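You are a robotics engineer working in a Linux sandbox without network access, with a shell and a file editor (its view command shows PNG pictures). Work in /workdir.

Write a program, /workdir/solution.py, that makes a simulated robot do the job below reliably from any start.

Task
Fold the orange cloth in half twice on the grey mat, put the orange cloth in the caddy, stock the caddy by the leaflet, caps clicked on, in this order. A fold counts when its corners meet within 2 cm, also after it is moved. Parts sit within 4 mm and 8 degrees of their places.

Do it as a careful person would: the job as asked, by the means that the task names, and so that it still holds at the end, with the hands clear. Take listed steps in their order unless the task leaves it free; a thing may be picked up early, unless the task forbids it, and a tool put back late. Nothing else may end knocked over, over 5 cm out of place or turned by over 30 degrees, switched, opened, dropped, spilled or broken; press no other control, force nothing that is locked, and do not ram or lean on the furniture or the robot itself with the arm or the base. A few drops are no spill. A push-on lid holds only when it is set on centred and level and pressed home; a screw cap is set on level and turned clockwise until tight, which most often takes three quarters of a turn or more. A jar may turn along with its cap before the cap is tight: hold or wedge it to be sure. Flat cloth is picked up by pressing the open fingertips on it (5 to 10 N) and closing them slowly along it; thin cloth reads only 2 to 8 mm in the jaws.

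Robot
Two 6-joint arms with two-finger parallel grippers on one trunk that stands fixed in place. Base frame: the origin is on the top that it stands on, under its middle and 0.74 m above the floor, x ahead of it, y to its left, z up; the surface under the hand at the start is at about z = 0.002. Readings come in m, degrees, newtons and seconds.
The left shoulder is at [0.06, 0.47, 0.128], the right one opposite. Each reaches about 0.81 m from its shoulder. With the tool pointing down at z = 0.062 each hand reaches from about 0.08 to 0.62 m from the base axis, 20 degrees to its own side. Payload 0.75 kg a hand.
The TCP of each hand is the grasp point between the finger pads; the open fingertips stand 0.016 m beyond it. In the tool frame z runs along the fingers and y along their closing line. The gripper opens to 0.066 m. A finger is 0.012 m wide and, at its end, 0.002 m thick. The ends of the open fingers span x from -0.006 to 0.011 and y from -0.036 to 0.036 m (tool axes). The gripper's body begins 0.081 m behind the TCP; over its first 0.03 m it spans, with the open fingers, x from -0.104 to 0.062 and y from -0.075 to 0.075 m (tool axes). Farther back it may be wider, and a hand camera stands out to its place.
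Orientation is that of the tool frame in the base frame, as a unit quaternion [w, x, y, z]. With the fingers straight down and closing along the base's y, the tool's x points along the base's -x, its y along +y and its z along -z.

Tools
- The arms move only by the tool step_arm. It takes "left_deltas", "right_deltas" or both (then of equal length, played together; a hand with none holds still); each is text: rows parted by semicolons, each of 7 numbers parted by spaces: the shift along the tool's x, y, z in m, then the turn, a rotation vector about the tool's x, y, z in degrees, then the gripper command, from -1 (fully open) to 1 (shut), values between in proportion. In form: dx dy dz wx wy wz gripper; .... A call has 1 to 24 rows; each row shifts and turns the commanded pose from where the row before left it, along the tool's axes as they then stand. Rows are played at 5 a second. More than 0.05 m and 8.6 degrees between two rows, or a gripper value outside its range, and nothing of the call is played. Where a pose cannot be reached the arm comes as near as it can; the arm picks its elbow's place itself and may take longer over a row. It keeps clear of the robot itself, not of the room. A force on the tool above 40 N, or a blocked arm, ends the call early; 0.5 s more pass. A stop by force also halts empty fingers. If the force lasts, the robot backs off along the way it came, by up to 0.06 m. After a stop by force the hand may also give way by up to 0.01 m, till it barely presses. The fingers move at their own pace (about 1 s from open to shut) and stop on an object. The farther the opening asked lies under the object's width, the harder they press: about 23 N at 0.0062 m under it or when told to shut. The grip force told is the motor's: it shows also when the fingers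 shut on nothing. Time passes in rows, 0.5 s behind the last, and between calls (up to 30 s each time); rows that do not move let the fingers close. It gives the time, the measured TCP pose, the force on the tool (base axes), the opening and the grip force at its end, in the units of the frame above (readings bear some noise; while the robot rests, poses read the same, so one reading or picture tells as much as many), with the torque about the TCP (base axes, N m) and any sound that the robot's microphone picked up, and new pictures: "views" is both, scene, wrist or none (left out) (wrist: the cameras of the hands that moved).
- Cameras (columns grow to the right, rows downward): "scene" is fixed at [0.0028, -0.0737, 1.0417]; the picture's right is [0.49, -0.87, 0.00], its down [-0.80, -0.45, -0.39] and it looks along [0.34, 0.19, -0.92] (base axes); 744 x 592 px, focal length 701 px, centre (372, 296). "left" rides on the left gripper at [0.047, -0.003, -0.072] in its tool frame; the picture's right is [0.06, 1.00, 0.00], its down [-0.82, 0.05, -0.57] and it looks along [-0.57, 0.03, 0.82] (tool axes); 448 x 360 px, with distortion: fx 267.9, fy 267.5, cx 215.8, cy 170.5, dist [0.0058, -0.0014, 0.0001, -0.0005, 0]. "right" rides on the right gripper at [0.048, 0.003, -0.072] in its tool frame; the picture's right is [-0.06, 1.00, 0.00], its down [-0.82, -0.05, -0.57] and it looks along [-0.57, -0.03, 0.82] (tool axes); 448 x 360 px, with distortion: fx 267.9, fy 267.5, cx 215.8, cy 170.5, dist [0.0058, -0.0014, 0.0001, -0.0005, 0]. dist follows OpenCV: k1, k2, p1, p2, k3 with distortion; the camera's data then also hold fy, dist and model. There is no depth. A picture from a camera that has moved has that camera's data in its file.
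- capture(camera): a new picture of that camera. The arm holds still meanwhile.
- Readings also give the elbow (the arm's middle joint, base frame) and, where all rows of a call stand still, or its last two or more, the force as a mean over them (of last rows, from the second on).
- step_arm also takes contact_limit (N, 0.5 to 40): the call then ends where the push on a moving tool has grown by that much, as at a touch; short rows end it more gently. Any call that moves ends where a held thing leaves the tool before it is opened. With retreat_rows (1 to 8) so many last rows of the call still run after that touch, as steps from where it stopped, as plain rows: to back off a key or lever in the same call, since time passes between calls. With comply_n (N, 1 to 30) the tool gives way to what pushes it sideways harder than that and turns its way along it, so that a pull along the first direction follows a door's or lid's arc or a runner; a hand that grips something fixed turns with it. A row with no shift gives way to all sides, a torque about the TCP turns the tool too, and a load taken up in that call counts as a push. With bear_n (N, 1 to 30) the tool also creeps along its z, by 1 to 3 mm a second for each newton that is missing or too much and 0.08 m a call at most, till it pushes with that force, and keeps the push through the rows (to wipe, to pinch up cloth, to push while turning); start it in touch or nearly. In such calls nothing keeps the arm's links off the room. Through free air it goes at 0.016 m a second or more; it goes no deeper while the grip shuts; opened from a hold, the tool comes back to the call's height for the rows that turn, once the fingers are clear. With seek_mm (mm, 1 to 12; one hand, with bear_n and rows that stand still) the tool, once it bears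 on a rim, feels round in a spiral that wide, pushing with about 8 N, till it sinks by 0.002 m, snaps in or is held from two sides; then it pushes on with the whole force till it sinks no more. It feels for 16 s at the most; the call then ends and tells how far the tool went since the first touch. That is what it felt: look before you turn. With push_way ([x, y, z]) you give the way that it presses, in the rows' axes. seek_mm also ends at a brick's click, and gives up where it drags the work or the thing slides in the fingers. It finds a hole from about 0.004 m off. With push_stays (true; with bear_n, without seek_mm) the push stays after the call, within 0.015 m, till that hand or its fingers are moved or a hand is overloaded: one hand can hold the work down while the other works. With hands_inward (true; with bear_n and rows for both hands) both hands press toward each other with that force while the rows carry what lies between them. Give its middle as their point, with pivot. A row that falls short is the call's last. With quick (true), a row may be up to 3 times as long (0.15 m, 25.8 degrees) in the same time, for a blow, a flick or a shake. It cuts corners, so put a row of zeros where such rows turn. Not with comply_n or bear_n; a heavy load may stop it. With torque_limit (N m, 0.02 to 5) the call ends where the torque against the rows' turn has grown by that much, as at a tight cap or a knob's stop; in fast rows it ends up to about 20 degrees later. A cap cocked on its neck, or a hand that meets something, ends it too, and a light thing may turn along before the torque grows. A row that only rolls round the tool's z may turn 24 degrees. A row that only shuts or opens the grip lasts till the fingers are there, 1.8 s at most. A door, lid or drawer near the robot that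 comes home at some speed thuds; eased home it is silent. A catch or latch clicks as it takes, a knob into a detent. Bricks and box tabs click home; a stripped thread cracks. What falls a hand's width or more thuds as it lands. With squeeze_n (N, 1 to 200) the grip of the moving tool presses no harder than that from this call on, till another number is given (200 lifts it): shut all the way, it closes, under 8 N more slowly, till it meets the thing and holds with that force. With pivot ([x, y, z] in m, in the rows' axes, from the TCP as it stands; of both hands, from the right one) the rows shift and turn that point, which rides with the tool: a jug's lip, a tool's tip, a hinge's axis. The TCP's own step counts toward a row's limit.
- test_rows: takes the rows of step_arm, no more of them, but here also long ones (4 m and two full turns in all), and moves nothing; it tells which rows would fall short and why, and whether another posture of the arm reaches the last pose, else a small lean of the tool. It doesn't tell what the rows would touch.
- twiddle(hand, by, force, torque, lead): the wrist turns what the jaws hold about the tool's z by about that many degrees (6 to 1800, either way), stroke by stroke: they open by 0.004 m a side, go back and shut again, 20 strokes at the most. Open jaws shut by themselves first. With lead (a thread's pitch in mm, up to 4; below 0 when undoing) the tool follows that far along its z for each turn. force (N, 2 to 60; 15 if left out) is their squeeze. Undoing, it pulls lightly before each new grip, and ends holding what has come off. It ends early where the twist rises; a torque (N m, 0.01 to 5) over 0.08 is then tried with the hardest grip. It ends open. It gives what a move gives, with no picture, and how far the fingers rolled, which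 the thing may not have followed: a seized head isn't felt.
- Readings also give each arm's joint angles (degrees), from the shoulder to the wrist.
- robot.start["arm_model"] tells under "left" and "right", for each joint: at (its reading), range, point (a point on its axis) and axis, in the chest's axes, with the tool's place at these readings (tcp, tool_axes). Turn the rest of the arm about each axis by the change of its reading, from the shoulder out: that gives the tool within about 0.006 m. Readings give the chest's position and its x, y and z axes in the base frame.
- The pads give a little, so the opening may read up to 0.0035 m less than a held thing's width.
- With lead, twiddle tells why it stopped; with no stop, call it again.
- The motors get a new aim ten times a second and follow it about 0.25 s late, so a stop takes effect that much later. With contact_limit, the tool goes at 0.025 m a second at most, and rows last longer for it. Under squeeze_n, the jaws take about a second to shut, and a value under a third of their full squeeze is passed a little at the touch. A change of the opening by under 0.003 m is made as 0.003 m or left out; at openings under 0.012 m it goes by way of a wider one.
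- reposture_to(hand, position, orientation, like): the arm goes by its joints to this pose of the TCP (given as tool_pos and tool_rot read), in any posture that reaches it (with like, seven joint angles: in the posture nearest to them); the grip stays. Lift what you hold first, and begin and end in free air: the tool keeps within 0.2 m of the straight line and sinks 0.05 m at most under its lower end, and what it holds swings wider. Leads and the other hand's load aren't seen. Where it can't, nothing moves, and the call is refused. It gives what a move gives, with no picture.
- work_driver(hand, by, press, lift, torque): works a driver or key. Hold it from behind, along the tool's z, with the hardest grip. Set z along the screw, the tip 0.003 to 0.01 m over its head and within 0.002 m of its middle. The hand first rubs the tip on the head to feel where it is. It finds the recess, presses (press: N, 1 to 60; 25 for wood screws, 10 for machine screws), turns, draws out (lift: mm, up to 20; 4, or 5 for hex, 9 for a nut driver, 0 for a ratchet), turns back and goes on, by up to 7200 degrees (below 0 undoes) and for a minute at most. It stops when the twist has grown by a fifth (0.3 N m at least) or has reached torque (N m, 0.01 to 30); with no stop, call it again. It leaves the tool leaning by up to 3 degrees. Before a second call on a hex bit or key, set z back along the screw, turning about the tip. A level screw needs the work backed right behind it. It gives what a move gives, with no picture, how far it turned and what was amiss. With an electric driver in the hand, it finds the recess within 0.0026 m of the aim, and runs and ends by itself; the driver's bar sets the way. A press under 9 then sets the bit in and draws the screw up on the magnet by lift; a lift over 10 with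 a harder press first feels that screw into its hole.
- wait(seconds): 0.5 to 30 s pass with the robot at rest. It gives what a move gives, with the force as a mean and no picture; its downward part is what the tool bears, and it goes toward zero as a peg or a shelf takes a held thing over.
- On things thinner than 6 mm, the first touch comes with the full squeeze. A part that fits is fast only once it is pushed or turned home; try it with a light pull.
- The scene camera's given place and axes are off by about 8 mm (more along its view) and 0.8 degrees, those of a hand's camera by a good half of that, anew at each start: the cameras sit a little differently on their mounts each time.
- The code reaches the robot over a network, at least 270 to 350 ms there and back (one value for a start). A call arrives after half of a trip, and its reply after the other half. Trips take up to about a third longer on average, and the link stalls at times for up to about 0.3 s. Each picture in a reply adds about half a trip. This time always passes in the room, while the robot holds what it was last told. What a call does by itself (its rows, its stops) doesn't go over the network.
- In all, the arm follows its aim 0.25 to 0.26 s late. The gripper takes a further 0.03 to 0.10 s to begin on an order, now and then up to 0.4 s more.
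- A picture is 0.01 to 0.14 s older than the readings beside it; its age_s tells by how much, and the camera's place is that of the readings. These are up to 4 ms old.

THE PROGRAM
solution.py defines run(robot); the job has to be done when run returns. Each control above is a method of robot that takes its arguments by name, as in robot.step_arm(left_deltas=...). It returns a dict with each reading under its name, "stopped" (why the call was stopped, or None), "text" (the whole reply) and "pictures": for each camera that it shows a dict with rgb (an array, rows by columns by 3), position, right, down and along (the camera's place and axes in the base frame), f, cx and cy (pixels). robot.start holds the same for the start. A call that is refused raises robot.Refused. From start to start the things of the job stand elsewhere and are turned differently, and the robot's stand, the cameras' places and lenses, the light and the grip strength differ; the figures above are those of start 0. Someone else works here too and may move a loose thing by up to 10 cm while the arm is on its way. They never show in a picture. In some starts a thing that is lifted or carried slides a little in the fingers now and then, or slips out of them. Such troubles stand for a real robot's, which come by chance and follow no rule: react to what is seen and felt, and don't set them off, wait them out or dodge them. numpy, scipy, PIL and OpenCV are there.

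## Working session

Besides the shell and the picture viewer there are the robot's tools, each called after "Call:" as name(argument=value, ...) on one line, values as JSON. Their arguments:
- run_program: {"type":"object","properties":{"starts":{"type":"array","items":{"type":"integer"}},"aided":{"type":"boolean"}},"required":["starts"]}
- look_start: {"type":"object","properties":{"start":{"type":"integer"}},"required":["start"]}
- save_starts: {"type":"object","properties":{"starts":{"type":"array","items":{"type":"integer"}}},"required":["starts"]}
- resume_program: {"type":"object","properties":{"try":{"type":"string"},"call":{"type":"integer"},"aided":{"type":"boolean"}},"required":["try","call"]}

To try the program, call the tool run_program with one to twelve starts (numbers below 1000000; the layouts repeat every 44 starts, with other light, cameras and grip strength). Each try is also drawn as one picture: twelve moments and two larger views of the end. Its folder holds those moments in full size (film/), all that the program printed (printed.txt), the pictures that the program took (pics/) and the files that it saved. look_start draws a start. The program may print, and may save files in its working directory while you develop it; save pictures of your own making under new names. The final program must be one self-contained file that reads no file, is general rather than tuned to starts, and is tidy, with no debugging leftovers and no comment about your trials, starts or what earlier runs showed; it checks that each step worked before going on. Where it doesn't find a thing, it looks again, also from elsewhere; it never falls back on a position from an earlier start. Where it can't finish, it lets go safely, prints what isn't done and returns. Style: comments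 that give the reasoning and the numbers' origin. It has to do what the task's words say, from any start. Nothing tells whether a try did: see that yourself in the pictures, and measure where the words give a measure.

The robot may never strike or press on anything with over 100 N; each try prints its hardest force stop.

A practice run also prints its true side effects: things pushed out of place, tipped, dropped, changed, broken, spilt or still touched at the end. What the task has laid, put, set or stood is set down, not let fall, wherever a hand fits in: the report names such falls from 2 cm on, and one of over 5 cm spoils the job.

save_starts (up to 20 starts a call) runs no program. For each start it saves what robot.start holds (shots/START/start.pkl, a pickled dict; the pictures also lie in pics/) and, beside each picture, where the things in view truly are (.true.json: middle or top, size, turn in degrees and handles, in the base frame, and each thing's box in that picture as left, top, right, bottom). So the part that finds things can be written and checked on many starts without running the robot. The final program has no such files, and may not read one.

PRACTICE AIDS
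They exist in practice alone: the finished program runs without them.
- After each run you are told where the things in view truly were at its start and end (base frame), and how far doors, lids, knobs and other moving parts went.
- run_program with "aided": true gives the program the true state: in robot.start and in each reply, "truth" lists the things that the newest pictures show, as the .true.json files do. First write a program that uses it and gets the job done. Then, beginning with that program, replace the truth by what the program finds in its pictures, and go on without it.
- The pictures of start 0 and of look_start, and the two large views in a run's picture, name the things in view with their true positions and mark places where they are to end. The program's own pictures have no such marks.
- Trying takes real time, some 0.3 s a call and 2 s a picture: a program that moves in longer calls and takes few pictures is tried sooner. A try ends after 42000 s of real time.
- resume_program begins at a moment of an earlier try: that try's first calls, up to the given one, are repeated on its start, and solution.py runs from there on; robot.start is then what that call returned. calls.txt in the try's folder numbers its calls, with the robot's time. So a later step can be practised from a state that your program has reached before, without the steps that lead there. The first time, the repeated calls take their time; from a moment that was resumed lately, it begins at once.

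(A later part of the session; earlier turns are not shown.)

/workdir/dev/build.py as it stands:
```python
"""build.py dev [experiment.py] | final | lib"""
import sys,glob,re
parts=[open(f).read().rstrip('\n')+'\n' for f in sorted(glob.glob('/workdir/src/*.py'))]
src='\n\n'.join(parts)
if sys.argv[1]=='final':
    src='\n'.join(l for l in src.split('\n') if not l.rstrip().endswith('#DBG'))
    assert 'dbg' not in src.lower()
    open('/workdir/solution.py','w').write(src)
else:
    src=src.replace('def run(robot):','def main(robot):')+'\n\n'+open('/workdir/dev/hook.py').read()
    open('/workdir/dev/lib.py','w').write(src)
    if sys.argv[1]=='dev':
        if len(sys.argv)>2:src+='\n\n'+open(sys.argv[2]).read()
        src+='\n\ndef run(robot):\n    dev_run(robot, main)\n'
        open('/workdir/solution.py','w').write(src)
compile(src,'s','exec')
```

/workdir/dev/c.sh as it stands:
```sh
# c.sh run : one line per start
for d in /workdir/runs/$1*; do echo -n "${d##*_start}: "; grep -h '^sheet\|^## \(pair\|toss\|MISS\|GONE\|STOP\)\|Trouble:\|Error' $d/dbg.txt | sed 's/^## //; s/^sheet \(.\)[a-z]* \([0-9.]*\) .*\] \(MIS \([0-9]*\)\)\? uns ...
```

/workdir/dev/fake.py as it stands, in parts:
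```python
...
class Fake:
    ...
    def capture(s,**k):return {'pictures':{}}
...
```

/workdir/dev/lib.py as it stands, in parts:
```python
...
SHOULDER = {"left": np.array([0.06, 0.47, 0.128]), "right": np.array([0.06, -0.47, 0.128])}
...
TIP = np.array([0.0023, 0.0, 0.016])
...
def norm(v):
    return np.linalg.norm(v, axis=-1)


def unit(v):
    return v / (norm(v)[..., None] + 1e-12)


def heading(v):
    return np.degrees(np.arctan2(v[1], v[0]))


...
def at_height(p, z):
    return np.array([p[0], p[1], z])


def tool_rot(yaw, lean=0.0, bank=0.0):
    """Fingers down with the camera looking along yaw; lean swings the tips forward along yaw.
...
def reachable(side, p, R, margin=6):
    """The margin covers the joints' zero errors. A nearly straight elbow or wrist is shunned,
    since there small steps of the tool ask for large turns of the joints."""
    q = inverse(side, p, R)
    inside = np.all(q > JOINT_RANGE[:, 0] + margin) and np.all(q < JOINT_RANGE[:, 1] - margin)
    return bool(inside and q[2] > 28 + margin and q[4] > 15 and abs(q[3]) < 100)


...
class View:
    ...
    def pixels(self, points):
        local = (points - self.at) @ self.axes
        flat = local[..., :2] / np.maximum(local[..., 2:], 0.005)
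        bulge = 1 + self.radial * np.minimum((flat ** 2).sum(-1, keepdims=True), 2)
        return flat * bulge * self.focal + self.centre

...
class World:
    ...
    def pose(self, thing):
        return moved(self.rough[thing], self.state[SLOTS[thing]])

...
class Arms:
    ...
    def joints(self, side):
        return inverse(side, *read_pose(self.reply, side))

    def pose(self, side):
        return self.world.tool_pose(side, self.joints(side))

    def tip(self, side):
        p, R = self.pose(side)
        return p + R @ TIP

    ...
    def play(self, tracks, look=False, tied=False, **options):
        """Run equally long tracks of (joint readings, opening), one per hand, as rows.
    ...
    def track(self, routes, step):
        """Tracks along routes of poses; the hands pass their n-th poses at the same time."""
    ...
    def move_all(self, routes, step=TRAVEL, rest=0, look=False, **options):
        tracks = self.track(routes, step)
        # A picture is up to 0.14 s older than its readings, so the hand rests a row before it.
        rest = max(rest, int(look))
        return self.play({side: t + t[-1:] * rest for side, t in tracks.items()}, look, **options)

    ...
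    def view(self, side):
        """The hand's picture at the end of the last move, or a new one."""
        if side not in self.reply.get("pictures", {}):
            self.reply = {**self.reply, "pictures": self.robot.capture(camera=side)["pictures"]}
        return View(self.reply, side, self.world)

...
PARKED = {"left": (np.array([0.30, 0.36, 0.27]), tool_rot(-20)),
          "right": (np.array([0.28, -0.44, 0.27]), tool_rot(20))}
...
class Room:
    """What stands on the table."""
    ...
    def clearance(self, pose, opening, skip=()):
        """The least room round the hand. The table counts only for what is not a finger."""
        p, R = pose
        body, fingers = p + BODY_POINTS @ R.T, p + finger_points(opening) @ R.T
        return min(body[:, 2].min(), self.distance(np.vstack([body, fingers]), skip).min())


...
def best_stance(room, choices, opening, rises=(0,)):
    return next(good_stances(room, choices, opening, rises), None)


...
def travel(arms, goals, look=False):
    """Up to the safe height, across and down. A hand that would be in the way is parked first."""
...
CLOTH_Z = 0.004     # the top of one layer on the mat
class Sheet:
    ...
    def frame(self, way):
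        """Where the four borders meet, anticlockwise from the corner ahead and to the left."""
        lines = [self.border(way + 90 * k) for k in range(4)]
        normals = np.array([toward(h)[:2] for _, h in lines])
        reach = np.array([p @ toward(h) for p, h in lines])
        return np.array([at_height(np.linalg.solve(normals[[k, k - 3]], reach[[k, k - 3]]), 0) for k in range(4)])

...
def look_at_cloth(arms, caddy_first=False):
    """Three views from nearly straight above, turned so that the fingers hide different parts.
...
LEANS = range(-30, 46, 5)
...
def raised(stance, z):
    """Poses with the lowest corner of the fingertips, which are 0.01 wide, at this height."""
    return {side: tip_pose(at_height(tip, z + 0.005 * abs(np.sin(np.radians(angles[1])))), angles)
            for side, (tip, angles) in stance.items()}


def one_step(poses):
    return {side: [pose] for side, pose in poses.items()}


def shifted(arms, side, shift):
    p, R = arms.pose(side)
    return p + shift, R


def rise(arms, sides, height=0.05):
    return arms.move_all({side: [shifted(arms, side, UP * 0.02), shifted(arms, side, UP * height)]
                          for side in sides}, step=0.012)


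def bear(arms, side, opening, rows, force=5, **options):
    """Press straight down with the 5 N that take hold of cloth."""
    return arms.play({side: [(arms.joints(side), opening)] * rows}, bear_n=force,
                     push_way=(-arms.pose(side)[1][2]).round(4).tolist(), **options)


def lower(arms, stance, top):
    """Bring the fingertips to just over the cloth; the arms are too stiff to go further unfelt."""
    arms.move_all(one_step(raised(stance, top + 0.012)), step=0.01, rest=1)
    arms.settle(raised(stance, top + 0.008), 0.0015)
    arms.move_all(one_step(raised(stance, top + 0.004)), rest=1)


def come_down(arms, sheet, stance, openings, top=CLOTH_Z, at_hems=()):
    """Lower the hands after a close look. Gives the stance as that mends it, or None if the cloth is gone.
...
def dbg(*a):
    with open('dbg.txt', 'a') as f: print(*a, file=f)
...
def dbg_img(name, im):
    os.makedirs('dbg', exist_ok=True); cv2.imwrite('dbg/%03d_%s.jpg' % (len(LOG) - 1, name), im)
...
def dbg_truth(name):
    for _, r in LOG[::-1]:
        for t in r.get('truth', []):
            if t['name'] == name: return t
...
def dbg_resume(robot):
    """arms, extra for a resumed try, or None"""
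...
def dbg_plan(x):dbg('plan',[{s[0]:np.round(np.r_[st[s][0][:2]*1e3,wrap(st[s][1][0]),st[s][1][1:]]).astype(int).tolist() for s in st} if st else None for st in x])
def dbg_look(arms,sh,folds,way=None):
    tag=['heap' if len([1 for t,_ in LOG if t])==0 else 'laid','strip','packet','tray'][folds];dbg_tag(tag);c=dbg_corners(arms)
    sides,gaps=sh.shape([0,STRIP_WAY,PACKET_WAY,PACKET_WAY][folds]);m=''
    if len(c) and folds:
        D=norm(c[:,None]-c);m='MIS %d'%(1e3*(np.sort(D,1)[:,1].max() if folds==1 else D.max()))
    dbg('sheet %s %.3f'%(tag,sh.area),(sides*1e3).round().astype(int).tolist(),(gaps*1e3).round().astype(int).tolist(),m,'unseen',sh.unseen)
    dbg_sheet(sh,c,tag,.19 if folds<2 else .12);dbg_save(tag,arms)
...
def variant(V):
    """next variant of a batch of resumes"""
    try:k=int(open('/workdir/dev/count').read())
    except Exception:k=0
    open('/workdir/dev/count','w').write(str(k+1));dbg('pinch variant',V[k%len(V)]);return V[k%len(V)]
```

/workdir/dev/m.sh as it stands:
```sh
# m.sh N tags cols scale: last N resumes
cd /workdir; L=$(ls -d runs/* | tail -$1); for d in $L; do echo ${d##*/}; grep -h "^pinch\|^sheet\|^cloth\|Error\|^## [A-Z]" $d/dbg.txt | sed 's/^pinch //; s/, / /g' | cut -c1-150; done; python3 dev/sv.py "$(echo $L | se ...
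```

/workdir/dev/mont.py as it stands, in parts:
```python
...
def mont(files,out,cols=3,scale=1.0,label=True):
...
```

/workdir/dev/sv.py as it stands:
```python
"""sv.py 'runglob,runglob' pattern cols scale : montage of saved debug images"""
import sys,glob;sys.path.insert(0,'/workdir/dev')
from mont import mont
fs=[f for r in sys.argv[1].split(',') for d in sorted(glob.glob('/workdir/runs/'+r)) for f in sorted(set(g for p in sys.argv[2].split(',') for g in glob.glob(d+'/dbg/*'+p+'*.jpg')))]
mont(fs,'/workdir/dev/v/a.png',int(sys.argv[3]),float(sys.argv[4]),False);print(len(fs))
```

```bash
cd /workdir; for d in runs/031_start1 runs/031_start13 runs/031_start2; do echo ${d##*/}; grep -E "^(cloth|sheet|## pair|## toss|plan)" $d/dbg.txt | awk '/^plan/{n=gsub(/\{/,"{"); if(n==1)print "tug"; next} {print}' | sed 's/, / /g; s/diag.*//; s/unseen.*//' | awk '/^cloth/{printf "%s ", $0; next} /^sheet/{print $2,$3; next} {printf "%s > ", $0}' | sed 's/cloth //; s/## //; s/sides//' | cut -c1-150 | head -14; done
```

```text
031_start1
[[307 -55 13] [360 -106 3] [485 -209 5] [480 4 5]] 0.36 0.073  [183  74 163 213]  laid 0.374
pair 154f 3-2 > [[257 24 3] [268 -240 18] [506 -256 3] [511 15 3]] 0.91 0.032  [254 265 239 271]  laid 0.931
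tug > [[257 24 3] [268 -240 18] [506 -256 3] [511 15 3]] 0.91 0.032  [254 265 239 271]  laid 0.931
tug > [[280 12 3] [300 -262 13] [549 -250 3] [558 5 6]] 0.91 0.023  [278 275 250 255]  laid 0.939
tug > [[249 16 3] [261 -260 12] [530 -253 12] [526 17 7]] 0.97 0.02  [277 276 269 270]  laid 0.994
tug > [[285 12 3] [302 -264 12] [575 -243 9] [563 9 5]] 0.92 0.026  [278 277 274 252]  laid 0.958
tug > [[251 16 3] [258 -260 12] [530 -260 9] [528 15 6]] 1.0 0.012  [277 276 272 275]  laid 1.020
[[183 -88 7] [438 -192 18] [440 -192 3] [185 -82 3]] 0.51 0.018  [  7 276  15 278]  strip 0.526
[[366 -121 3] [367 -112 10] [407 -52 9] [379 -20 3]] 0.31 0.033  [102  11  72  43]  packet 0.330
toss right > [[315 -153 6] [409 -190 3] [345 15 8] [321 22 15]] 0.42 0.034  [175 101 215  26]  laid 0.441
pair 176b 3-x > [[435 -77 3] [388 -188 3] [401 -72 7] [391 -35 3]] 0.19 0.08  [ 61 120 117  39]  laid 0.209
pair 179f 0~-x > [[435 -77 3] [388 -188 3] [401 -72 7] [391 -35 3]] 0.19 0.08  [ 61 120 117  39]  laid 0.209
pair 208b 3-x > [[354 -85 6] [260 -292 1] [213 -209 3] [136 -85 1]] 0.47 0.039  [218 227  95 146]  laid 0.497
pair 203b 0-3 > [[158 11 1] [410 -12 3] [398 -228 3] [165 -255 1]] 0.88 0.023  [266 253 216 235]  laid 0.898
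031_start13
[[336 -90 17] [383 -144 3] [459 -232 3] [439 -41 16]] 0.26 0.058  [114  73 117 192]  laid 0.281
pair 200b x-2 > [[177 65 13] [273 -49 15] [153 -259 4] [357 -131 6]] 0.49 0.025  [266 149 241 240]  laid 0.521
pair 147f 0-3 > [[177 65 13] [273 -49 15] [153 -259 4] [357 -131 6]] 0.49 0.025  [266 149 241 240]  laid 0.521
pair 194f 3-2 > [[253 -3 3] [269 -251 3] [515 -258 13] [517 -9 12]] 0.9 0.024  [264 248 245 249]  laid 0.931
tug > [[222 8 3] [236 -261 3] [492 -263 15] [487 -7 11]] 0.99 0.015  [266 269 256 256]  laid 1.006
tug > [[262 10 3] [263 -264 3] [535 -267 9] [533 -8 11]] 0.98 0.013  [272 274 272 259]  laid 1.004
tug > [[228 11 3] [226 -263 3] [495 -272 10] [498 -5 11]] 0.98 0.011  [271 274 269 267]  laid 1.014
[[183 -78 12] [433 -186 3] [450 -181 3] [196 -89 3]] 0.51 0.02  [ 19 273  17 271]  strip 0.533
toss right > [[390 -257 20] [303 -30 23] [339 -128 3] [295 -38 32]] 0.27 0.035  [239 243 106 104]  laid 0.292
pair 240b x-3~ > [[384 -176 7] [220 -264 36] [262 -258 5] [281 -225 14]] 0.22 0.045  [114 189  52  40]  laid 0.229
pair 209f 0-x > [[516 17 3] [280 -39 17] [258 -177 3] [277 54 3]] 0.38 0.049  [242 244 140 232]  laid 0.373
pair 187f 3-0 > [[502 -254 17] [257 -225 10] [256 34 5] [502 14 3]] 0.89 0.022  [268 246 259 247]  laid 0.923
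tug > [[490 -249 14] [221 -233 11] [225 38 6] [499 21 3]] 0.98 0.014  [270 269 271 275]  laid 1.011
[[457 -177 3] [441 -187 11] [189 -93 13] [198 -85 10]] 0.5 0.021  [276  20 269  12]  strip 0.535
031_start2
[[286 -103 22] [325 -172 3] [396 -260 3] [476 -63 21]] 0.28 0.059  [194  82 112 213]  laid 0.292
pair 221b 0-2 > [[153 4 13] [304 -38 7] [180 -267 3] [373 -116 5]] 0.44 0.045  [251 158 261 246]  laid 0.469
pair 188f 3-2 > [[250 29 7] [240 -242 3] [509 -261 12] [513 14 4]] 0.98 0.015  [263 271 270 275]  laid 1.006
tug > [[214 31 3] [199 -241 3] [473 -262 9] [484 13 3]] 0.99 0.01  [271 273 275 275]  laid 1.011
tug > [[262 35 3] [242 -242 3] [518 -258 5] [536 7 4]] 0.99 0.015  [275 278 276 265]  laid 1.004
tug > [[229 35 3] [202 -241 3] [476 -269 5] [502 6 4]] 1.0 0.008  [275 277 275 277]  laid 1.022
[[183 -81 9] [434 -189 3] [441 -181 6] [185 -74 8]] 0.5 0.017  [  7 273  11 278]  strip 0.527
[[360 -133 6] [361 -104 6] [412 -24 14] [353 -10 3]] 0.33 0.042  [123  29  95  62]  packet 0.362
toss right > [[301 -82 3] [412 -247 3] [310 -61 12] [338 2 3]] 0.38 0.061  [ 93 199 212  70]  laid 0.400
pair 261f 3~-1 > [[322 -112 15] [494 -269 3] [428 -22 8] [497 53 19]] 0.48 0.038  [241 233 255 103]  laid 0.518
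pair 247b 0-x > [[304 -267 10] [255 -311 7] [436 -242 6] [312 -63 11]] 0.47 0.04  [204  66 193 218]  laid 0.494
pair 166f 3-2~ > [[229 -5 3] [247 -247 3] [500 -230 3] [495 0 3]] 0.91 0.026  [266 243 254 230]  laid 0.934
tug > [[211 -3 3] [224 -256 3] [477 -239 3] [482 -9 3]] 0.94 0.023  [271 253 253 230]  laid 0.960
tug > [[246 -5 3] [249 -267 6] [499 -245 3] [521 -6 5]] 0.97 0.017  [275 262 250 240]  laid 0.986
```

```bash
cd /workdir; ls runs/031_start13/pics | sed -n 1,200p | grep png | tr '\n' ' ' | cut -c1-1500; echo; grep -nE "^(saved|still)" runs/031_start13/dbg.txt | head -24 | cut -c1-60 | tr '\n' ';'; cat dev/mont.py
```

```text
000_left.png 000_right.png 000_scene.png 002_left.png 002_right.png 003_left.png 003_right.png 005_left.png 005_right.png 006_left.png 006_right.png 010_left.png 010_right.png 011_left.png 011_right.png 012_right.png 014_right.png 015_right.png 017_right.png 018_right.png 022_right.png 023_right.png 026_left.png 028_left.png 029_left.png 031_left.png 032_left.png 034_left.png 035_left.png 038_left.png 038_right.png 040_right.png 041_right.png 043_left.png 043_right.png 066_left.png 066_right.png 067_right.png 068_right.png 071_left.png 071_right.png 073_left.png 073_right.png 074_right.png 075_right.png 077_left.png 077_right.png 096_left.png 096_right.png 098_right.png 099_right.png 100_left.png 100_right.png 111_left.png 111_right.png 112_right.png 113_right.png 114_left.png 114_right.png 125_left.png 125_right.png 126_right.png 127_right.png 128_left.png 128_right.png 136_left.png 136_right.png 137_right.png 139_right.png 140_left.png 140_right.png 160_left.png 160_right.png 161_right.png 162_right.png 165_right.png 181_left.png 181_right.png 183_right.png 184_right.png 185_left.png 185_right.png 207_left.png 207_right.png 208_right.png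 209_right.png 212_left.png 212_right.png 235_left.png 235_right.png 236_right.png 237_right.png 238_left.png 238_right.png 260_left.png 260_right.png 261_right.png 262_right.png 263_left.png 263_right.png 

34:saved survey 25 87.5;43:saved laid 28 102.4;48:still 1.0 0.0;49:still 1.0 0.0;88:saved laid 48 165.8;95:still 0.77 0.0;104:saved laid 53 188.2;109:still 1.0 0.0;110:still 0.99 0.0;147:saved laid 72 246.4;151:still 1.0 0.0;152:still 1.0 0.0;174:saved laid 84 279.4;178:still 1.0 0.0;179:still 1.0 0.0;201:saved laid 96 312.2;205:still 1.0 0.0;206:still 1.0 0.0;226:saved laid 106 342.0;233:still 1.0 nan;235:still 1.0 0.0;274:saved strip 127 400.4;279:still 1.0 0.0;303:saved laid 146 456.4;import sys,cv2,numpy as np
def mont(files,out,cols=3,scale=1.0,label=True):
    ims=[]
    for f in files:
        im=cv2.imread(f) if isinstance(f,str) else f
        if scale!=1: im=cv2.resize(im,None,fx=scale,fy=scale,interpolation=cv2.INTER_AREA if scale<1 else cv2.INTER_CUBIC)
        if label and isinstance(f,str):
            im=im.copy(); t='/'.join(f.split('/')[-3:]).replace('/pics','').replace('.png','')
            cv2.putText(im,t,(3,14),0,0.45,(0,0,0),3);cv2.putText(im,t,(3,14),0,0.45,(0,255,255),1)
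        ims.append(im)
    h=max(i.shape[0] for i in ims);w=max(i.shape[1] for i in ims)
    rows=(len(ims)+cols-1)//cols
    M=np.zeros((rows*h,cols*w,3),np.uint8)
    for k,i in enumerate(ims): M[k//cols*h:k//cols*h+i.shape[0],k%cols*w:k%cols*w+i.shape[1]]=i
    cv2.imwrite(out,M)
if __name__=='__main__':
    mont(sys.argv[4:],sys.argv[1],int(sys.argv[2]),float(sys.argv[3]))
```

```bash
cd /workdir; P=runs/031_start13/pics; python - <<'E'
import sys,cv2;sys.path.insert(0,'dev')
from mont import mont
P='runs/031_start13/pics/'
mont([cv2.imread(P+n+'.png')[0:240,60:390] for n in ['114_left','114_right','125_left','125_right','126_right','127_right','136_right','137_right']],'dev/v/a.png',4,1.35,False)
E
```

```text
(no output)
```

View /workdir/dev/v/a.png

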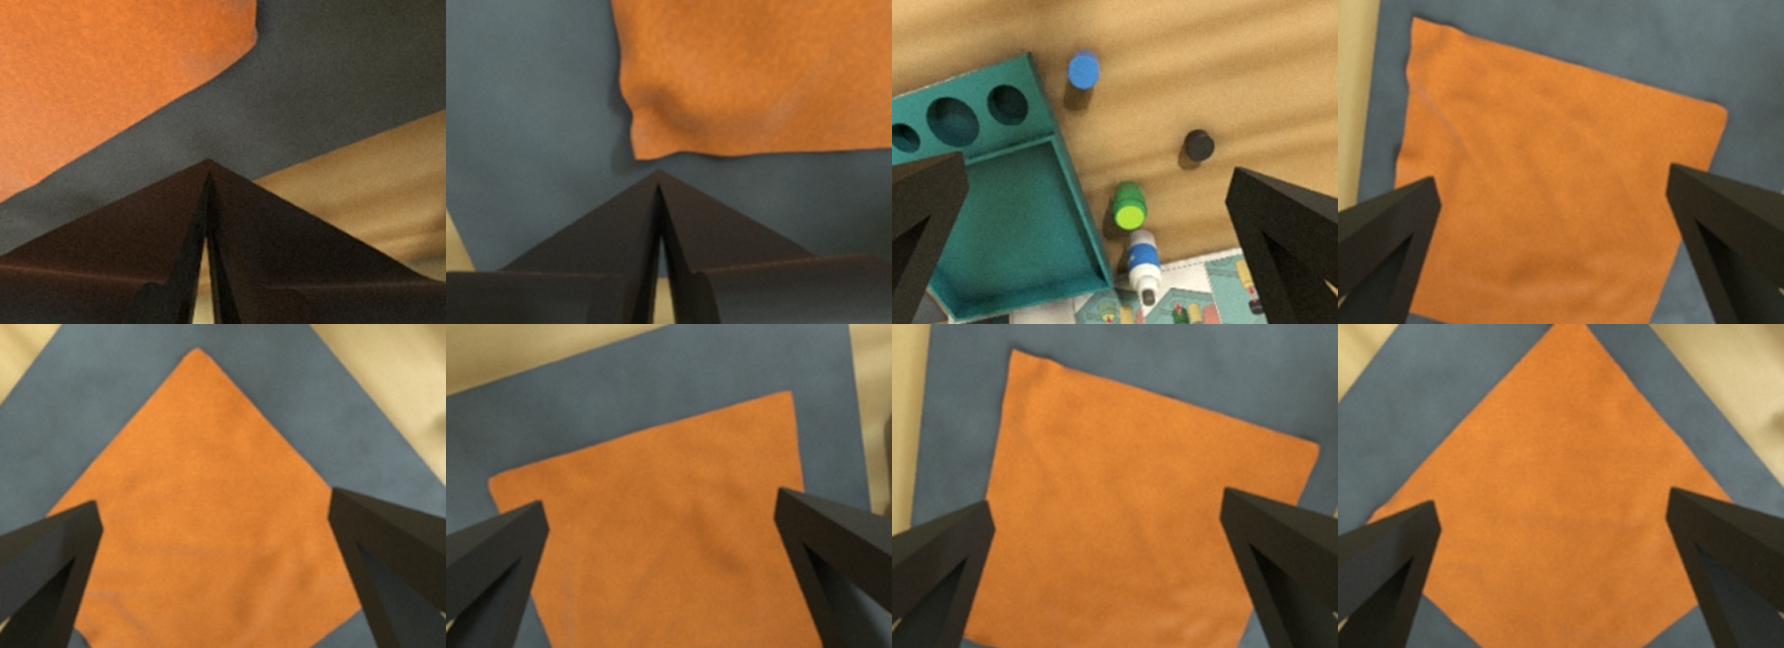

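```bash
cd /workdir; python - <<'E'
import sys,cv2,glob;sys.path.insert(0,'dev')
from mont import mont
fs=[]
for s,n in ((1,262),(2,288),(14,245),(14,91),(13,229),(1,90)):
    fs+=glob.glob('runs/031_start%d/dbg/%03d_S_laid.jpg'%(s,n))
ims=[]
import numpy as np
for f in fs:
    im=cv2.imread(f);l=cv2.cvtColor(im,cv2.COLOR_BGR2LAB);g=l[...,0].astype(float);m=np.median(g[250:350,250:350]);l[...,0]=np.clip((g-m)*3+140,0,255);ims.append(cv2.cvtColor(l,cv2.COLOR_LAB2BGR)[30:570,30:570])
mont(ims,'dev/v/a.png',3,.95,False)
E
```

```text
(no output)
```

View /workdir/dev/v/a.png

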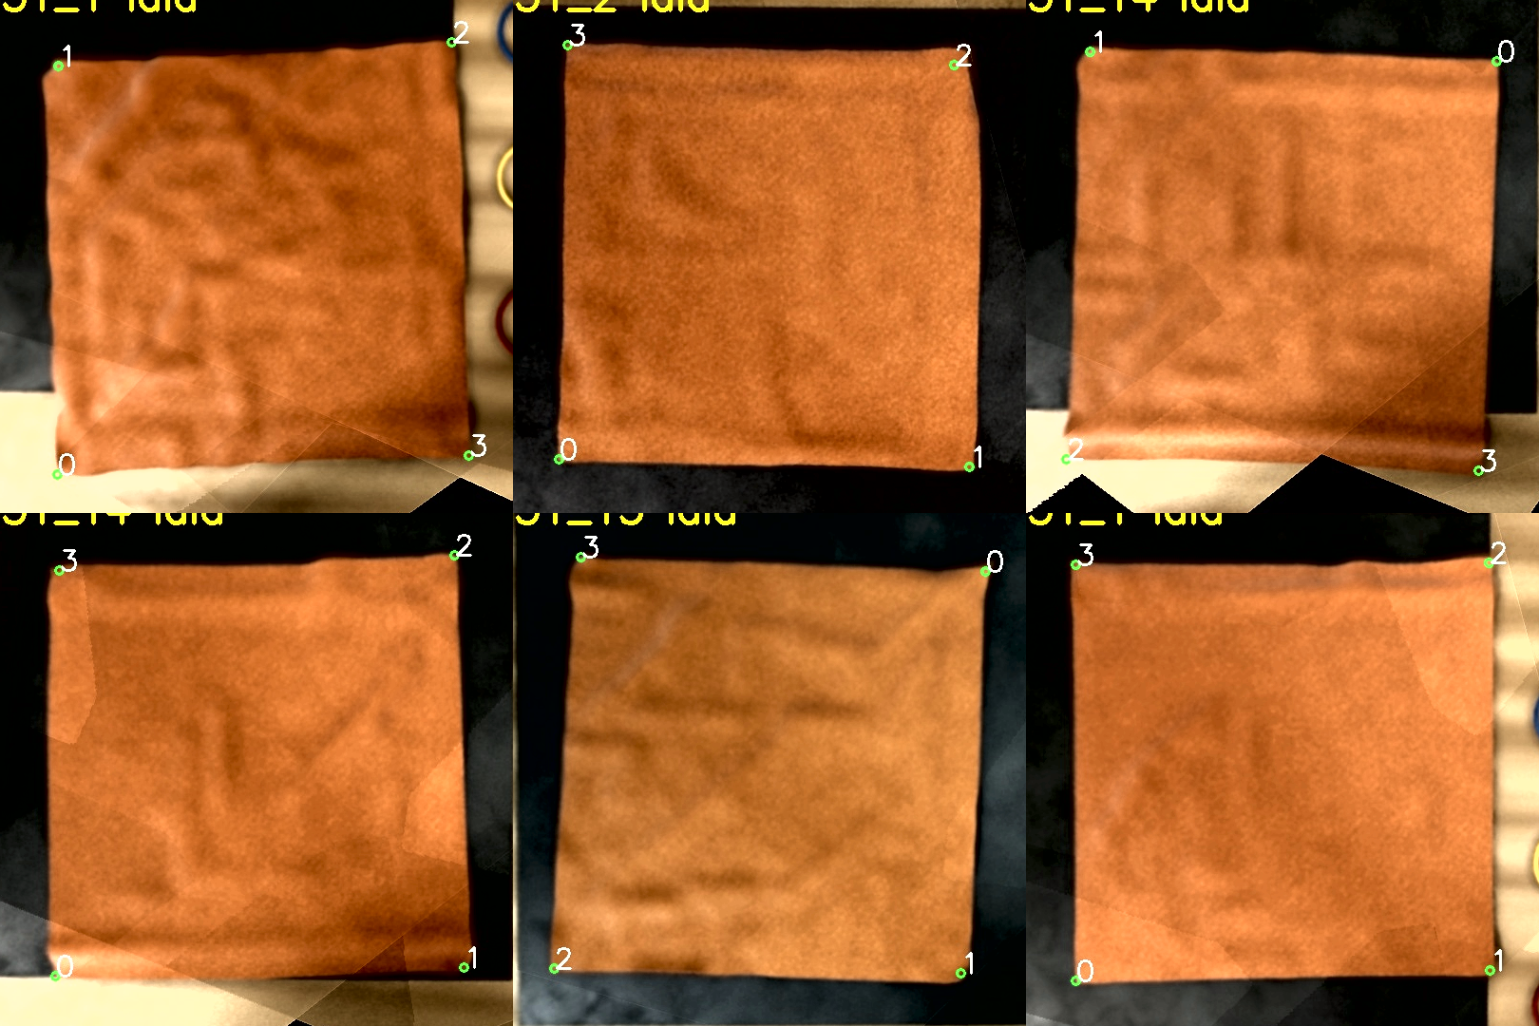

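```bash
cd /workdir; cat > dev/x27.py <<'E'
def corners_now(arms,tag):
    arms.robot.capture(camera='scene');c=np.array(dbg_truth('orange cloth')['own_corners'])
    dbg('pinch',tag,(c*1e3).round().astype(int).tolist(),(norm(c-np.roll(c,-1,0))*1e3).round().astype(int),(norm(c[:2]-c[2:])*1e3).round().astype(int))
def main(robot):
    globals().update(variant(VARS))
    arms,e=dbg_resume(robot);room=Room(arms.world)
    sh=look_at_cloth(arms);dbg_look(arms,sh,0);corners_now(arms,'start');f=sh.frame(0)
    for kl,kr in ((0,2),(1,3)):
        c={'left':f[kl],'right':f[kr]};d=unit(c['left']-c['right']);out={'left':d,'right':-d}
        st=best_stance(room,{s:[(0,at_height(c[s]-out[s]*IN,CLOTH_Z),(heading(out[s])+y,lean,0)) for y in (0,90,180,270) for lean in LEANS] for s in c},0,(0,.05))
        dbg_plan([st]);come_down(arms,sh,st,dict.fromkeys(st,OP))
        for pin,wipe in (('left','right'),('right','left')):
            bear(arms,pin,OP,4,PIN,push_stays=True)
            tr=arms.track({wipe:[shifted(arms,wipe,out[wipe]*(IN+.02))]},.006)[wipe];t0=arms.tip(wipe);p0=arms.tip(pin)
            arms.play({wipe:[(arms.joints(wipe),OP)]*3+tr+tr[-1:]},bear_n=WIPE,push_way=(-arms.pose(wipe)[1][2]).round(4).tolist())
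            dbg('pinch went',((arms.tip(wipe)-t0)*1e3).round(),((arms.tip(pin)-p0)*1e3).round());corners_now(arms,wipe)
            rise(arms,[wipe],.025)
            if wipe=='right':lower(arms,{wipe:st[wipe]},CLOTH_Z);rise(arms,[pin],.02);lower(arms,{pin:st[pin]},CLOTH_Z)
        rise(arms,SHOULDER)
    sh=look_at_cloth(arms);dbg_look(arms,sh,0)
IN=.05;OP=0;PIN=10;WIPE=2
VARS=[{}]
E
python dev/build.py dev dev/x27.py; rm -f dev/count
```

```text
(no output)
```

Call:
resume_program(try="031_start13", call=106, aided=true)

```text
start 13: the program ran to its end; ended at 460 s after 53 calls; force stops 0; side effects: none; picture: runs/062_start13/film.png
truly, at the start (base frame, m): orange cloth middle [0.429, -0.126, 0.021], its own corners [[0.334, -0.089, 0.017], [0.381, -0.143, 0.003], [0.457, -0.232, 0.003], [0.437, -0.041, 0.016]], 26% lying open; grey mat top [0.375, -0.145, 0.002], turned -90.0 degrees; caddy top [0.446, 0.2, 0.004], turned -90.0 degrees; white spray bottle middle [0.508, 0.342, 0.048], turned 3.0 degrees; red air blower middle [0.03, 0.262, 0.059], turned -130.0 degrees; yellow swab tube middle [0.096, -0.011, 0.039], turned 13.0 degrees; green putty pot middle [0.445, 0.343, 0.022], turned 78.0 degrees; blue bottle cap middle [0.314, 0.339, 0.015], turned -63.0 degrees; black tube cap middle [0.409, 0.42, 0.009], turned -51.0 degrees; green pot lid middle [0.191, 0.188, 0.008], turned -171.0 degrees; teal cleaning caddy middle [0.415, 0.2, 0.017], turned -90.0 degrees; leaflet middle [0.644, 0.285, 0.133], turned -90.0 degrees
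truly, at the end (base frame, m): orange cloth middle [0.379, -0.142, 0.005], its own corners [[0.245, 0.002, 0.003], [0.246, -0.263, 0.003], [0.511, -0.288, 0.009], [0.508, -0.025, 0.011]], 89% lying open; grey mat top [0.375, -0.145, 0.002], turned -90.0 degrees; caddy top [0.446, 0.2, 0.004], turned -90.0 degrees; white spray bottle middle [0.508, 0.342, 0.048], turned 3.0 degrees; red air blower middle [0.03, 0.262, 0.059], turned -130.0 degrees; yellow swab tube middle [0.096, -0.011, 0.039], turned 13.0 degrees; green putty pot middle [0.445, 0.343, 0.022], turned 78.0 degrees; blue bottle cap middle [0.314, 0.339, 0.015], turned -63.0 degrees; black tube cap middle [0.409, 0.42, 0.009], turned -51.0 degrees; green pot lid middle [0.191, 0.188, 0.008], turned -171.0 degrees; teal cleaning caddy middle [0.415, 0.2, 0.017], turned -90.0 degrees; leaflet middle [0.644, 0.285, 0.133], turned -90.0 degrees; yellow data lead middle [0.33, -0.453, 0.002]; red data lead middle [0.233, -0.453, 0.002]; blue data lead middle [0.427, -0.453, 0.002]
```

```bash
cd /workdir; cat > dev/en.py <<'E'
"""en.py runs tag cols scale: contrast-raised montage"""
import sys,cv2,glob,numpy as np;sys.path.insert(0,'/workdir/dev')
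from mont import mont
ims=[]
for f in [f for r in sys.argv[1].split(',') for f in sorted(g for t in sys.argv[2].split(',') for g in glob.glob('/workdir/runs/%s*/dbg/*%s*.jpg'%(r,t)))]:
    l=cv2.cvtColor(cv2.imread(f),cv2.COLOR_BGR2LAB);g=l[...,0].astype(float);l[...,0]=np.clip((g-np.median(g[250:350,250:350]))*2.5+140,0,255);ims.append(cv2.cvtColor(l,cv2.COLOR_LAB2BGR))
mont(ims,'/workdir/dev/v/a.png',int(sys.argv[3]),float(sys.argv[4]),False)
E
bash dev/m.sh 1; python dev/en.py 062 S_ 2 .8
```

```text
062_start13
variant {}
cloth [[228 11 3] [226 -263 3] [495 -272 10] [498 -5 11]] 0.98 0.011 sides [271 274 269 267] diag [388 376]
sheet laid 1.015 [282 279 274 280] [5 3 2 0]  unseen 0
start [[227 12 3] [223 -262 3] [492 -272 10] [497 -5 11]] [274 269 267 271] [388 376]
went [-44. -43.  -4.] [ 1. -1. -0.]
right [[228 -11 3] [200 -282 4] [471 -277 9] [495 -16 20]] [272 271 262 268] [360 398]
went [33. 22. -3.] [-0.  0.  0.]
left [[245 6 3] [213 -264 3] [483 -266 11] [513 -3 15]] [272 270 265 268] [362 398]
went [ 42. -38.  -5.] [ 0. -0. -0.]
right [[251 2 13] [253 -270 3] [522 -293 20] [514 -31 11]] [272 271 262 265] [401 354]
went [-37.  46.  -4.] [ 0. -0.  0.]
left [[245 2 3] [246 -263 3] [511 -288 8] [508 -25 11]] [265 266 263 265] [394 354]
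cloth [[246 1 3] [249 -264 3] [514 -288 9] [509 -25 11]] 0.89 0.016 sides [265 265 266 263] diag [394 354]
sheet laid 0.919 [265 258 263 267] [1 2 1 8]  unseen 0
2
```

View /workdir/dev/v/a.png

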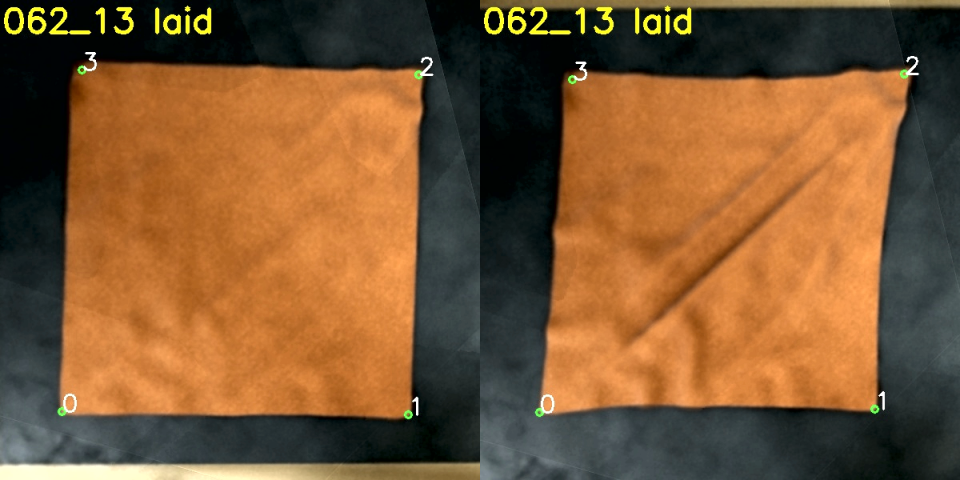

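```bash
cd /workdir; cat > dev/x28.py <<'E'
def main(robot):
    arms,e=dbg_resume(robot);room=Room(arms.world)
    sh=look_at_cloth(arms);f=sh.frame(0)
    for k,side in ((3,'right'),(0,'left')):
        for yaw in (0,60,120,180,240,300):
            for lean in (45,35,25,10):
                R=tool_rot(yaw,lean);cam=at_height(f[k],.008)-R@unit(np.array([-.3,0,.95]))*.13;p=cam-R@[.047,0,-.072]
                if reachable(side,p,R) and room.clearance((p,R),.066)>.01 and (p+R@TIP)[2]>.02:
                    travel(arms,{side:(p,R)},look=True);v=arms.view(side);u,w=v.pixels(at_height(f[k],.008)[None])[0].astype(int)
                    im=np.pad(v.rgb[...,::-1],((100,100),(100,100),(0,0)))[w+10:w+190,u+10:u+190];im=cv2.resize(np.ascontiguousarray(im),(600,600),interpolation=cv2.INTER_CUBIC);cv2.putText(im,'%d y%d l%d'%(k,yaw,lean),(3,40),0,1.4,(0,255,255),3);dbg_img('S_c',im);break
        travel(arms,{side:PARKED[side]})
E
python dev/build.py dev dev/x28.py
```

```text
(no output)
```

Call:
resume_program(try="031_start13", call=106)

```text
start 13: the program ran to its end; ended at 418 s after 15 calls; force stops 0; side effects: none; picture: runs/063_start13/film.png
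truly, at the start (base frame, m): orange cloth middle [0.429, -0.126, 0.021], its own corners [[0.334, -0.089, 0.017], [0.381, -0.143, 0.003], [0.457, -0.232, 0.003], [0.437, -0.041, 0.016]], 26% lying open; grey mat top [0.375, -0.145, 0.002], turned -90.0 degrees; caddy top [0.446, 0.2, 0.004], turned -90.0 degrees; white spray bottle middle [0.508, 0.342, 0.048], turned 3.0 degrees; red air blower middle [0.03, 0.262, 0.059], turned -130.0 degrees; yellow swab tube middle [0.096, -0.011, 0.039], turned 13.0 degrees; green putty pot middle [0.445, 0.343, 0.022], turned 78.0 degrees; blue bottle cap middle [0.314, 0.339, 0.015], turned -63.0 degrees; black tube cap middle [0.409, 0.42, 0.009], turned -51.0 degrees; green pot lid middle [0.191, 0.188, 0.008], turned -171.0 degrees; teal cleaning caddy middle [0.415, 0.2, 0.017], turned -90.0 degrees; leaflet middle [0.644, 0.285, 0.133], turned -90.0 degrees
truly, at the end (base frame, m): orange cloth middle [0.362, -0.131, 0.004], its own corners [[0.227, 0.012, 0.003], [0.223, -0.262, 0.003], [0.492, -0.272, 0.01], [0.497, -0.005, 0.011]], 98% lying open; grey mat top [0.375, -0.145, 0.002], turned -90.0 degrees; caddy top [0.446, 0.2, 0.004], turned -90.0 degrees; white spray bottle middle [0.508, 0.342, 0.048], turned 3.0 degrees; red air blower middle [0.03, 0.262, 0.059], turned -130.0 degrees; yellow swab tube middle [0.096, -0.011, 0.039], turned 13.0 degrees; green putty pot middle [0.445, 0.343, 0.022], turned 78.0 degrees; blue bottle cap middle [0.314, 0.339, 0.015], turned -63.0 degrees; black tube cap middle [0.409, 0.42, 0.009], turned -51.0 degrees; green pot lid middle [0.191, 0.188, 0.008], turned -171.0 degrees; red data lead middle [0.233, -0.453, 0.002]; yellow data lead middle [0.33, -0.453,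 0.002]; red data plug middle [0.257, -0.545, 0.004], turned 90.0 degrees; yellow data plug middle [0.306, -0.545, 0.004], turned 90.0 degrees; yellow data plug middle [0.354, -0.545, 0.004], turned 90.0 degrees; blue data lead middle [0.427, -0.453, 0.002]
```

```bash
cd /workdir; bash dev/m.sh 1 S_ 5 .55
```

```text
063_start13
8
```

View /workdir/dev/v/a.png

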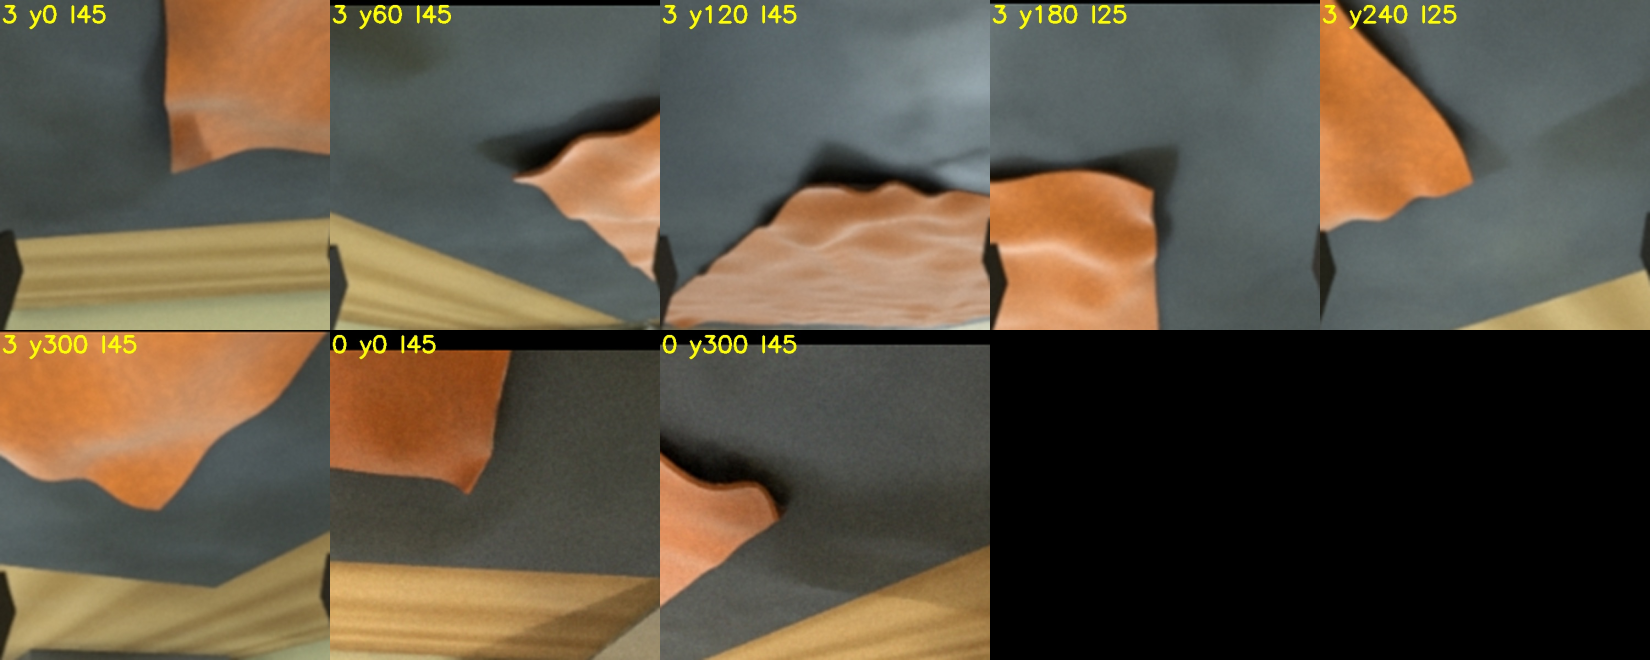

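```bash
cd /workdir; cat > dev/x28.py <<'E'
def corners_now(arms,tag):
    arms.robot.capture(camera='scene');c=np.array(dbg_truth('orange cloth')['own_corners'])
    dbg('pinch',tag,(c*1e3).round().astype(int).tolist(),(norm(c-np.roll(c,-1,0))*1e3).round().astype(int),(norm(c[:2]-c[2:])*1e3).round().astype(int))
def main(robot):
    arms,e=dbg_resume(robot);room=Room(arms.world)
    sh=look_at_cloth(arms);f=sh.frame(0);corners_now(arms,'start');arms.jaws['right']=0
    A=(25,15,0);first=1
    for off in ((-30,20),(-20,30),(-18,18),(-18,6),(-6,18),(-7,7)):
        st={'right':(at_height(f[3]+np.r_[off,0]*1e-3,CLOTH_Z),A)}
        if first:travel(arms,raised(st,.05));first=0
        arms.move_all(one_step(raised(st,.02)));lower(arms,st,CLOTH_Z);bear(arms,'right',0,12,15);rise(arms,['right'],.025);corners_now(arms,off)
    robot.wait(seconds=30);corners_now(arms,'30 s');robot.wait(seconds=30);robot.wait(seconds=30);corners_now(arms,'90 s')
E
python dev/build.py dev dev/x28.py
```

```text
(no output)
```

Call:
resume_program(try="031_start13", call=106, aided=true)

```text
start 13: the program ran to its end; ended at 518 s after 55 calls; force stops 0; side effects: none; picture: runs/064_start13/film.png
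truly, at the start (base frame, m): orange cloth middle [0.429, -0.126, 0.021], its own corners [[0.334, -0.089, 0.017], [0.381, -0.143, 0.003], [0.457, -0.232, 0.003], [0.437, -0.041, 0.016]], 26% lying open; grey mat top [0.375, -0.145, 0.002], turned -90.0 degrees; caddy top [0.446, 0.2, 0.004], turned -90.0 degrees; white spray bottle middle [0.508, 0.342, 0.048], turned 3.0 degrees; red air blower middle [0.03, 0.262, 0.059], turned -130.0 degrees; yellow swab tube middle [0.096, -0.011, 0.039], turned 13.0 degrees; green putty pot middle [0.445, 0.343, 0.022], turned 78.0 degrees; blue bottle cap middle [0.314, 0.339, 0.015], turned -63.0 degrees; black tube cap middle [0.409, 0.42, 0.009], turned -51.0 degrees; green pot lid middle [0.191, 0.188, 0.008], turned -171.0 degrees; teal cleaning caddy middle [0.415, 0.2, 0.017], turned -90.0 degrees; leaflet middle [0.644, 0.285, 0.133], turned -90.0 degrees
truly, at the end (base frame, m): orange cloth middle [0.362, -0.131, 0.004], its own corners [[0.227, 0.012, 0.003], [0.223, -0.262, 0.003], [0.493, -0.273, 0.008], [0.497, -0.005, 0.011]], 98% lying open; grey mat top [0.375, -0.145, 0.002], turned -90.0 degrees; caddy top [0.446, 0.2, 0.004], turned -90.0 degrees; white spray bottle middle [0.508, 0.342, 0.048], turned 3.0 degrees; red air blower middle [0.03, 0.262, 0.059], turned -130.0 degrees; yellow swab tube middle [0.096, -0.011, 0.039], turned 13.0 degrees; green putty pot middle [0.445, 0.343, 0.022], turned 78.0 degrees; blue bottle cap middle [0.314, 0.339, 0.015], turned -63.0 degrees; black tube cap middle [0.409, 0.42, 0.009], turned -51.0 degrees; green pot lid middle [0.191, 0.188, 0.008], turned -171.0 degrees; blue data lead middle [0.427, -0.453, 0.002]; yellow data lead middle [0.33, -0.453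, 0.002]; teal cleaning caddy middle [0.415, 0.2, 0.017], turned -90.0 degrees; leaflet middle [0.644, 0.285, 0.133], turned -90.0 degrees
```

```bash
cd /workdir; bash dev/m.sh 1 2>&1 | head -11
```

```text
064_start13
start [[227 12 3] [223 -262 3] [492 -272 10] [497 -5 11]] [274 269 267 271] [388 376]
(-30 20) [[227 12 3] [223 -262 3] [492 -272 11] [497 -5 11]] [274 269 267 271] [389 376]
(-20 30) [[227 12 3] [223 -262 3] [493 -272 9] [497 -5 11]] [274 270 267 271] [389 376]
(-18 18) [[227 12 3] [223 -262 3] [493 -272 9] [497 -5 11]] [274 270 267 271] [389 376]
(-18 6) [[227 12 3] [223 -262 3] [493 -273 8] [497 -5 11]] [274 270 268 271] [390 376]
(-6 18) [[227 12 3] [223 -262 3] [493 -273 8] [497 -5 11]] [274 270 268 271] [390 376]
(-7 7) [[227 12 3] [223 -262 3] [493 -273 8] [497 -5 11]] [274 270 268 271] [390 376]
30 s [[227 12 3] [223 -262 3] [493 -273 8] [497 -5 11]] [274 270 268 271] [390 376]
90 s [[227 12 3] [223 -262 3] [493 -273 8] [497 -5 11]] [274 270 268 271] [390 376]
Traceback (most recent call last):
```

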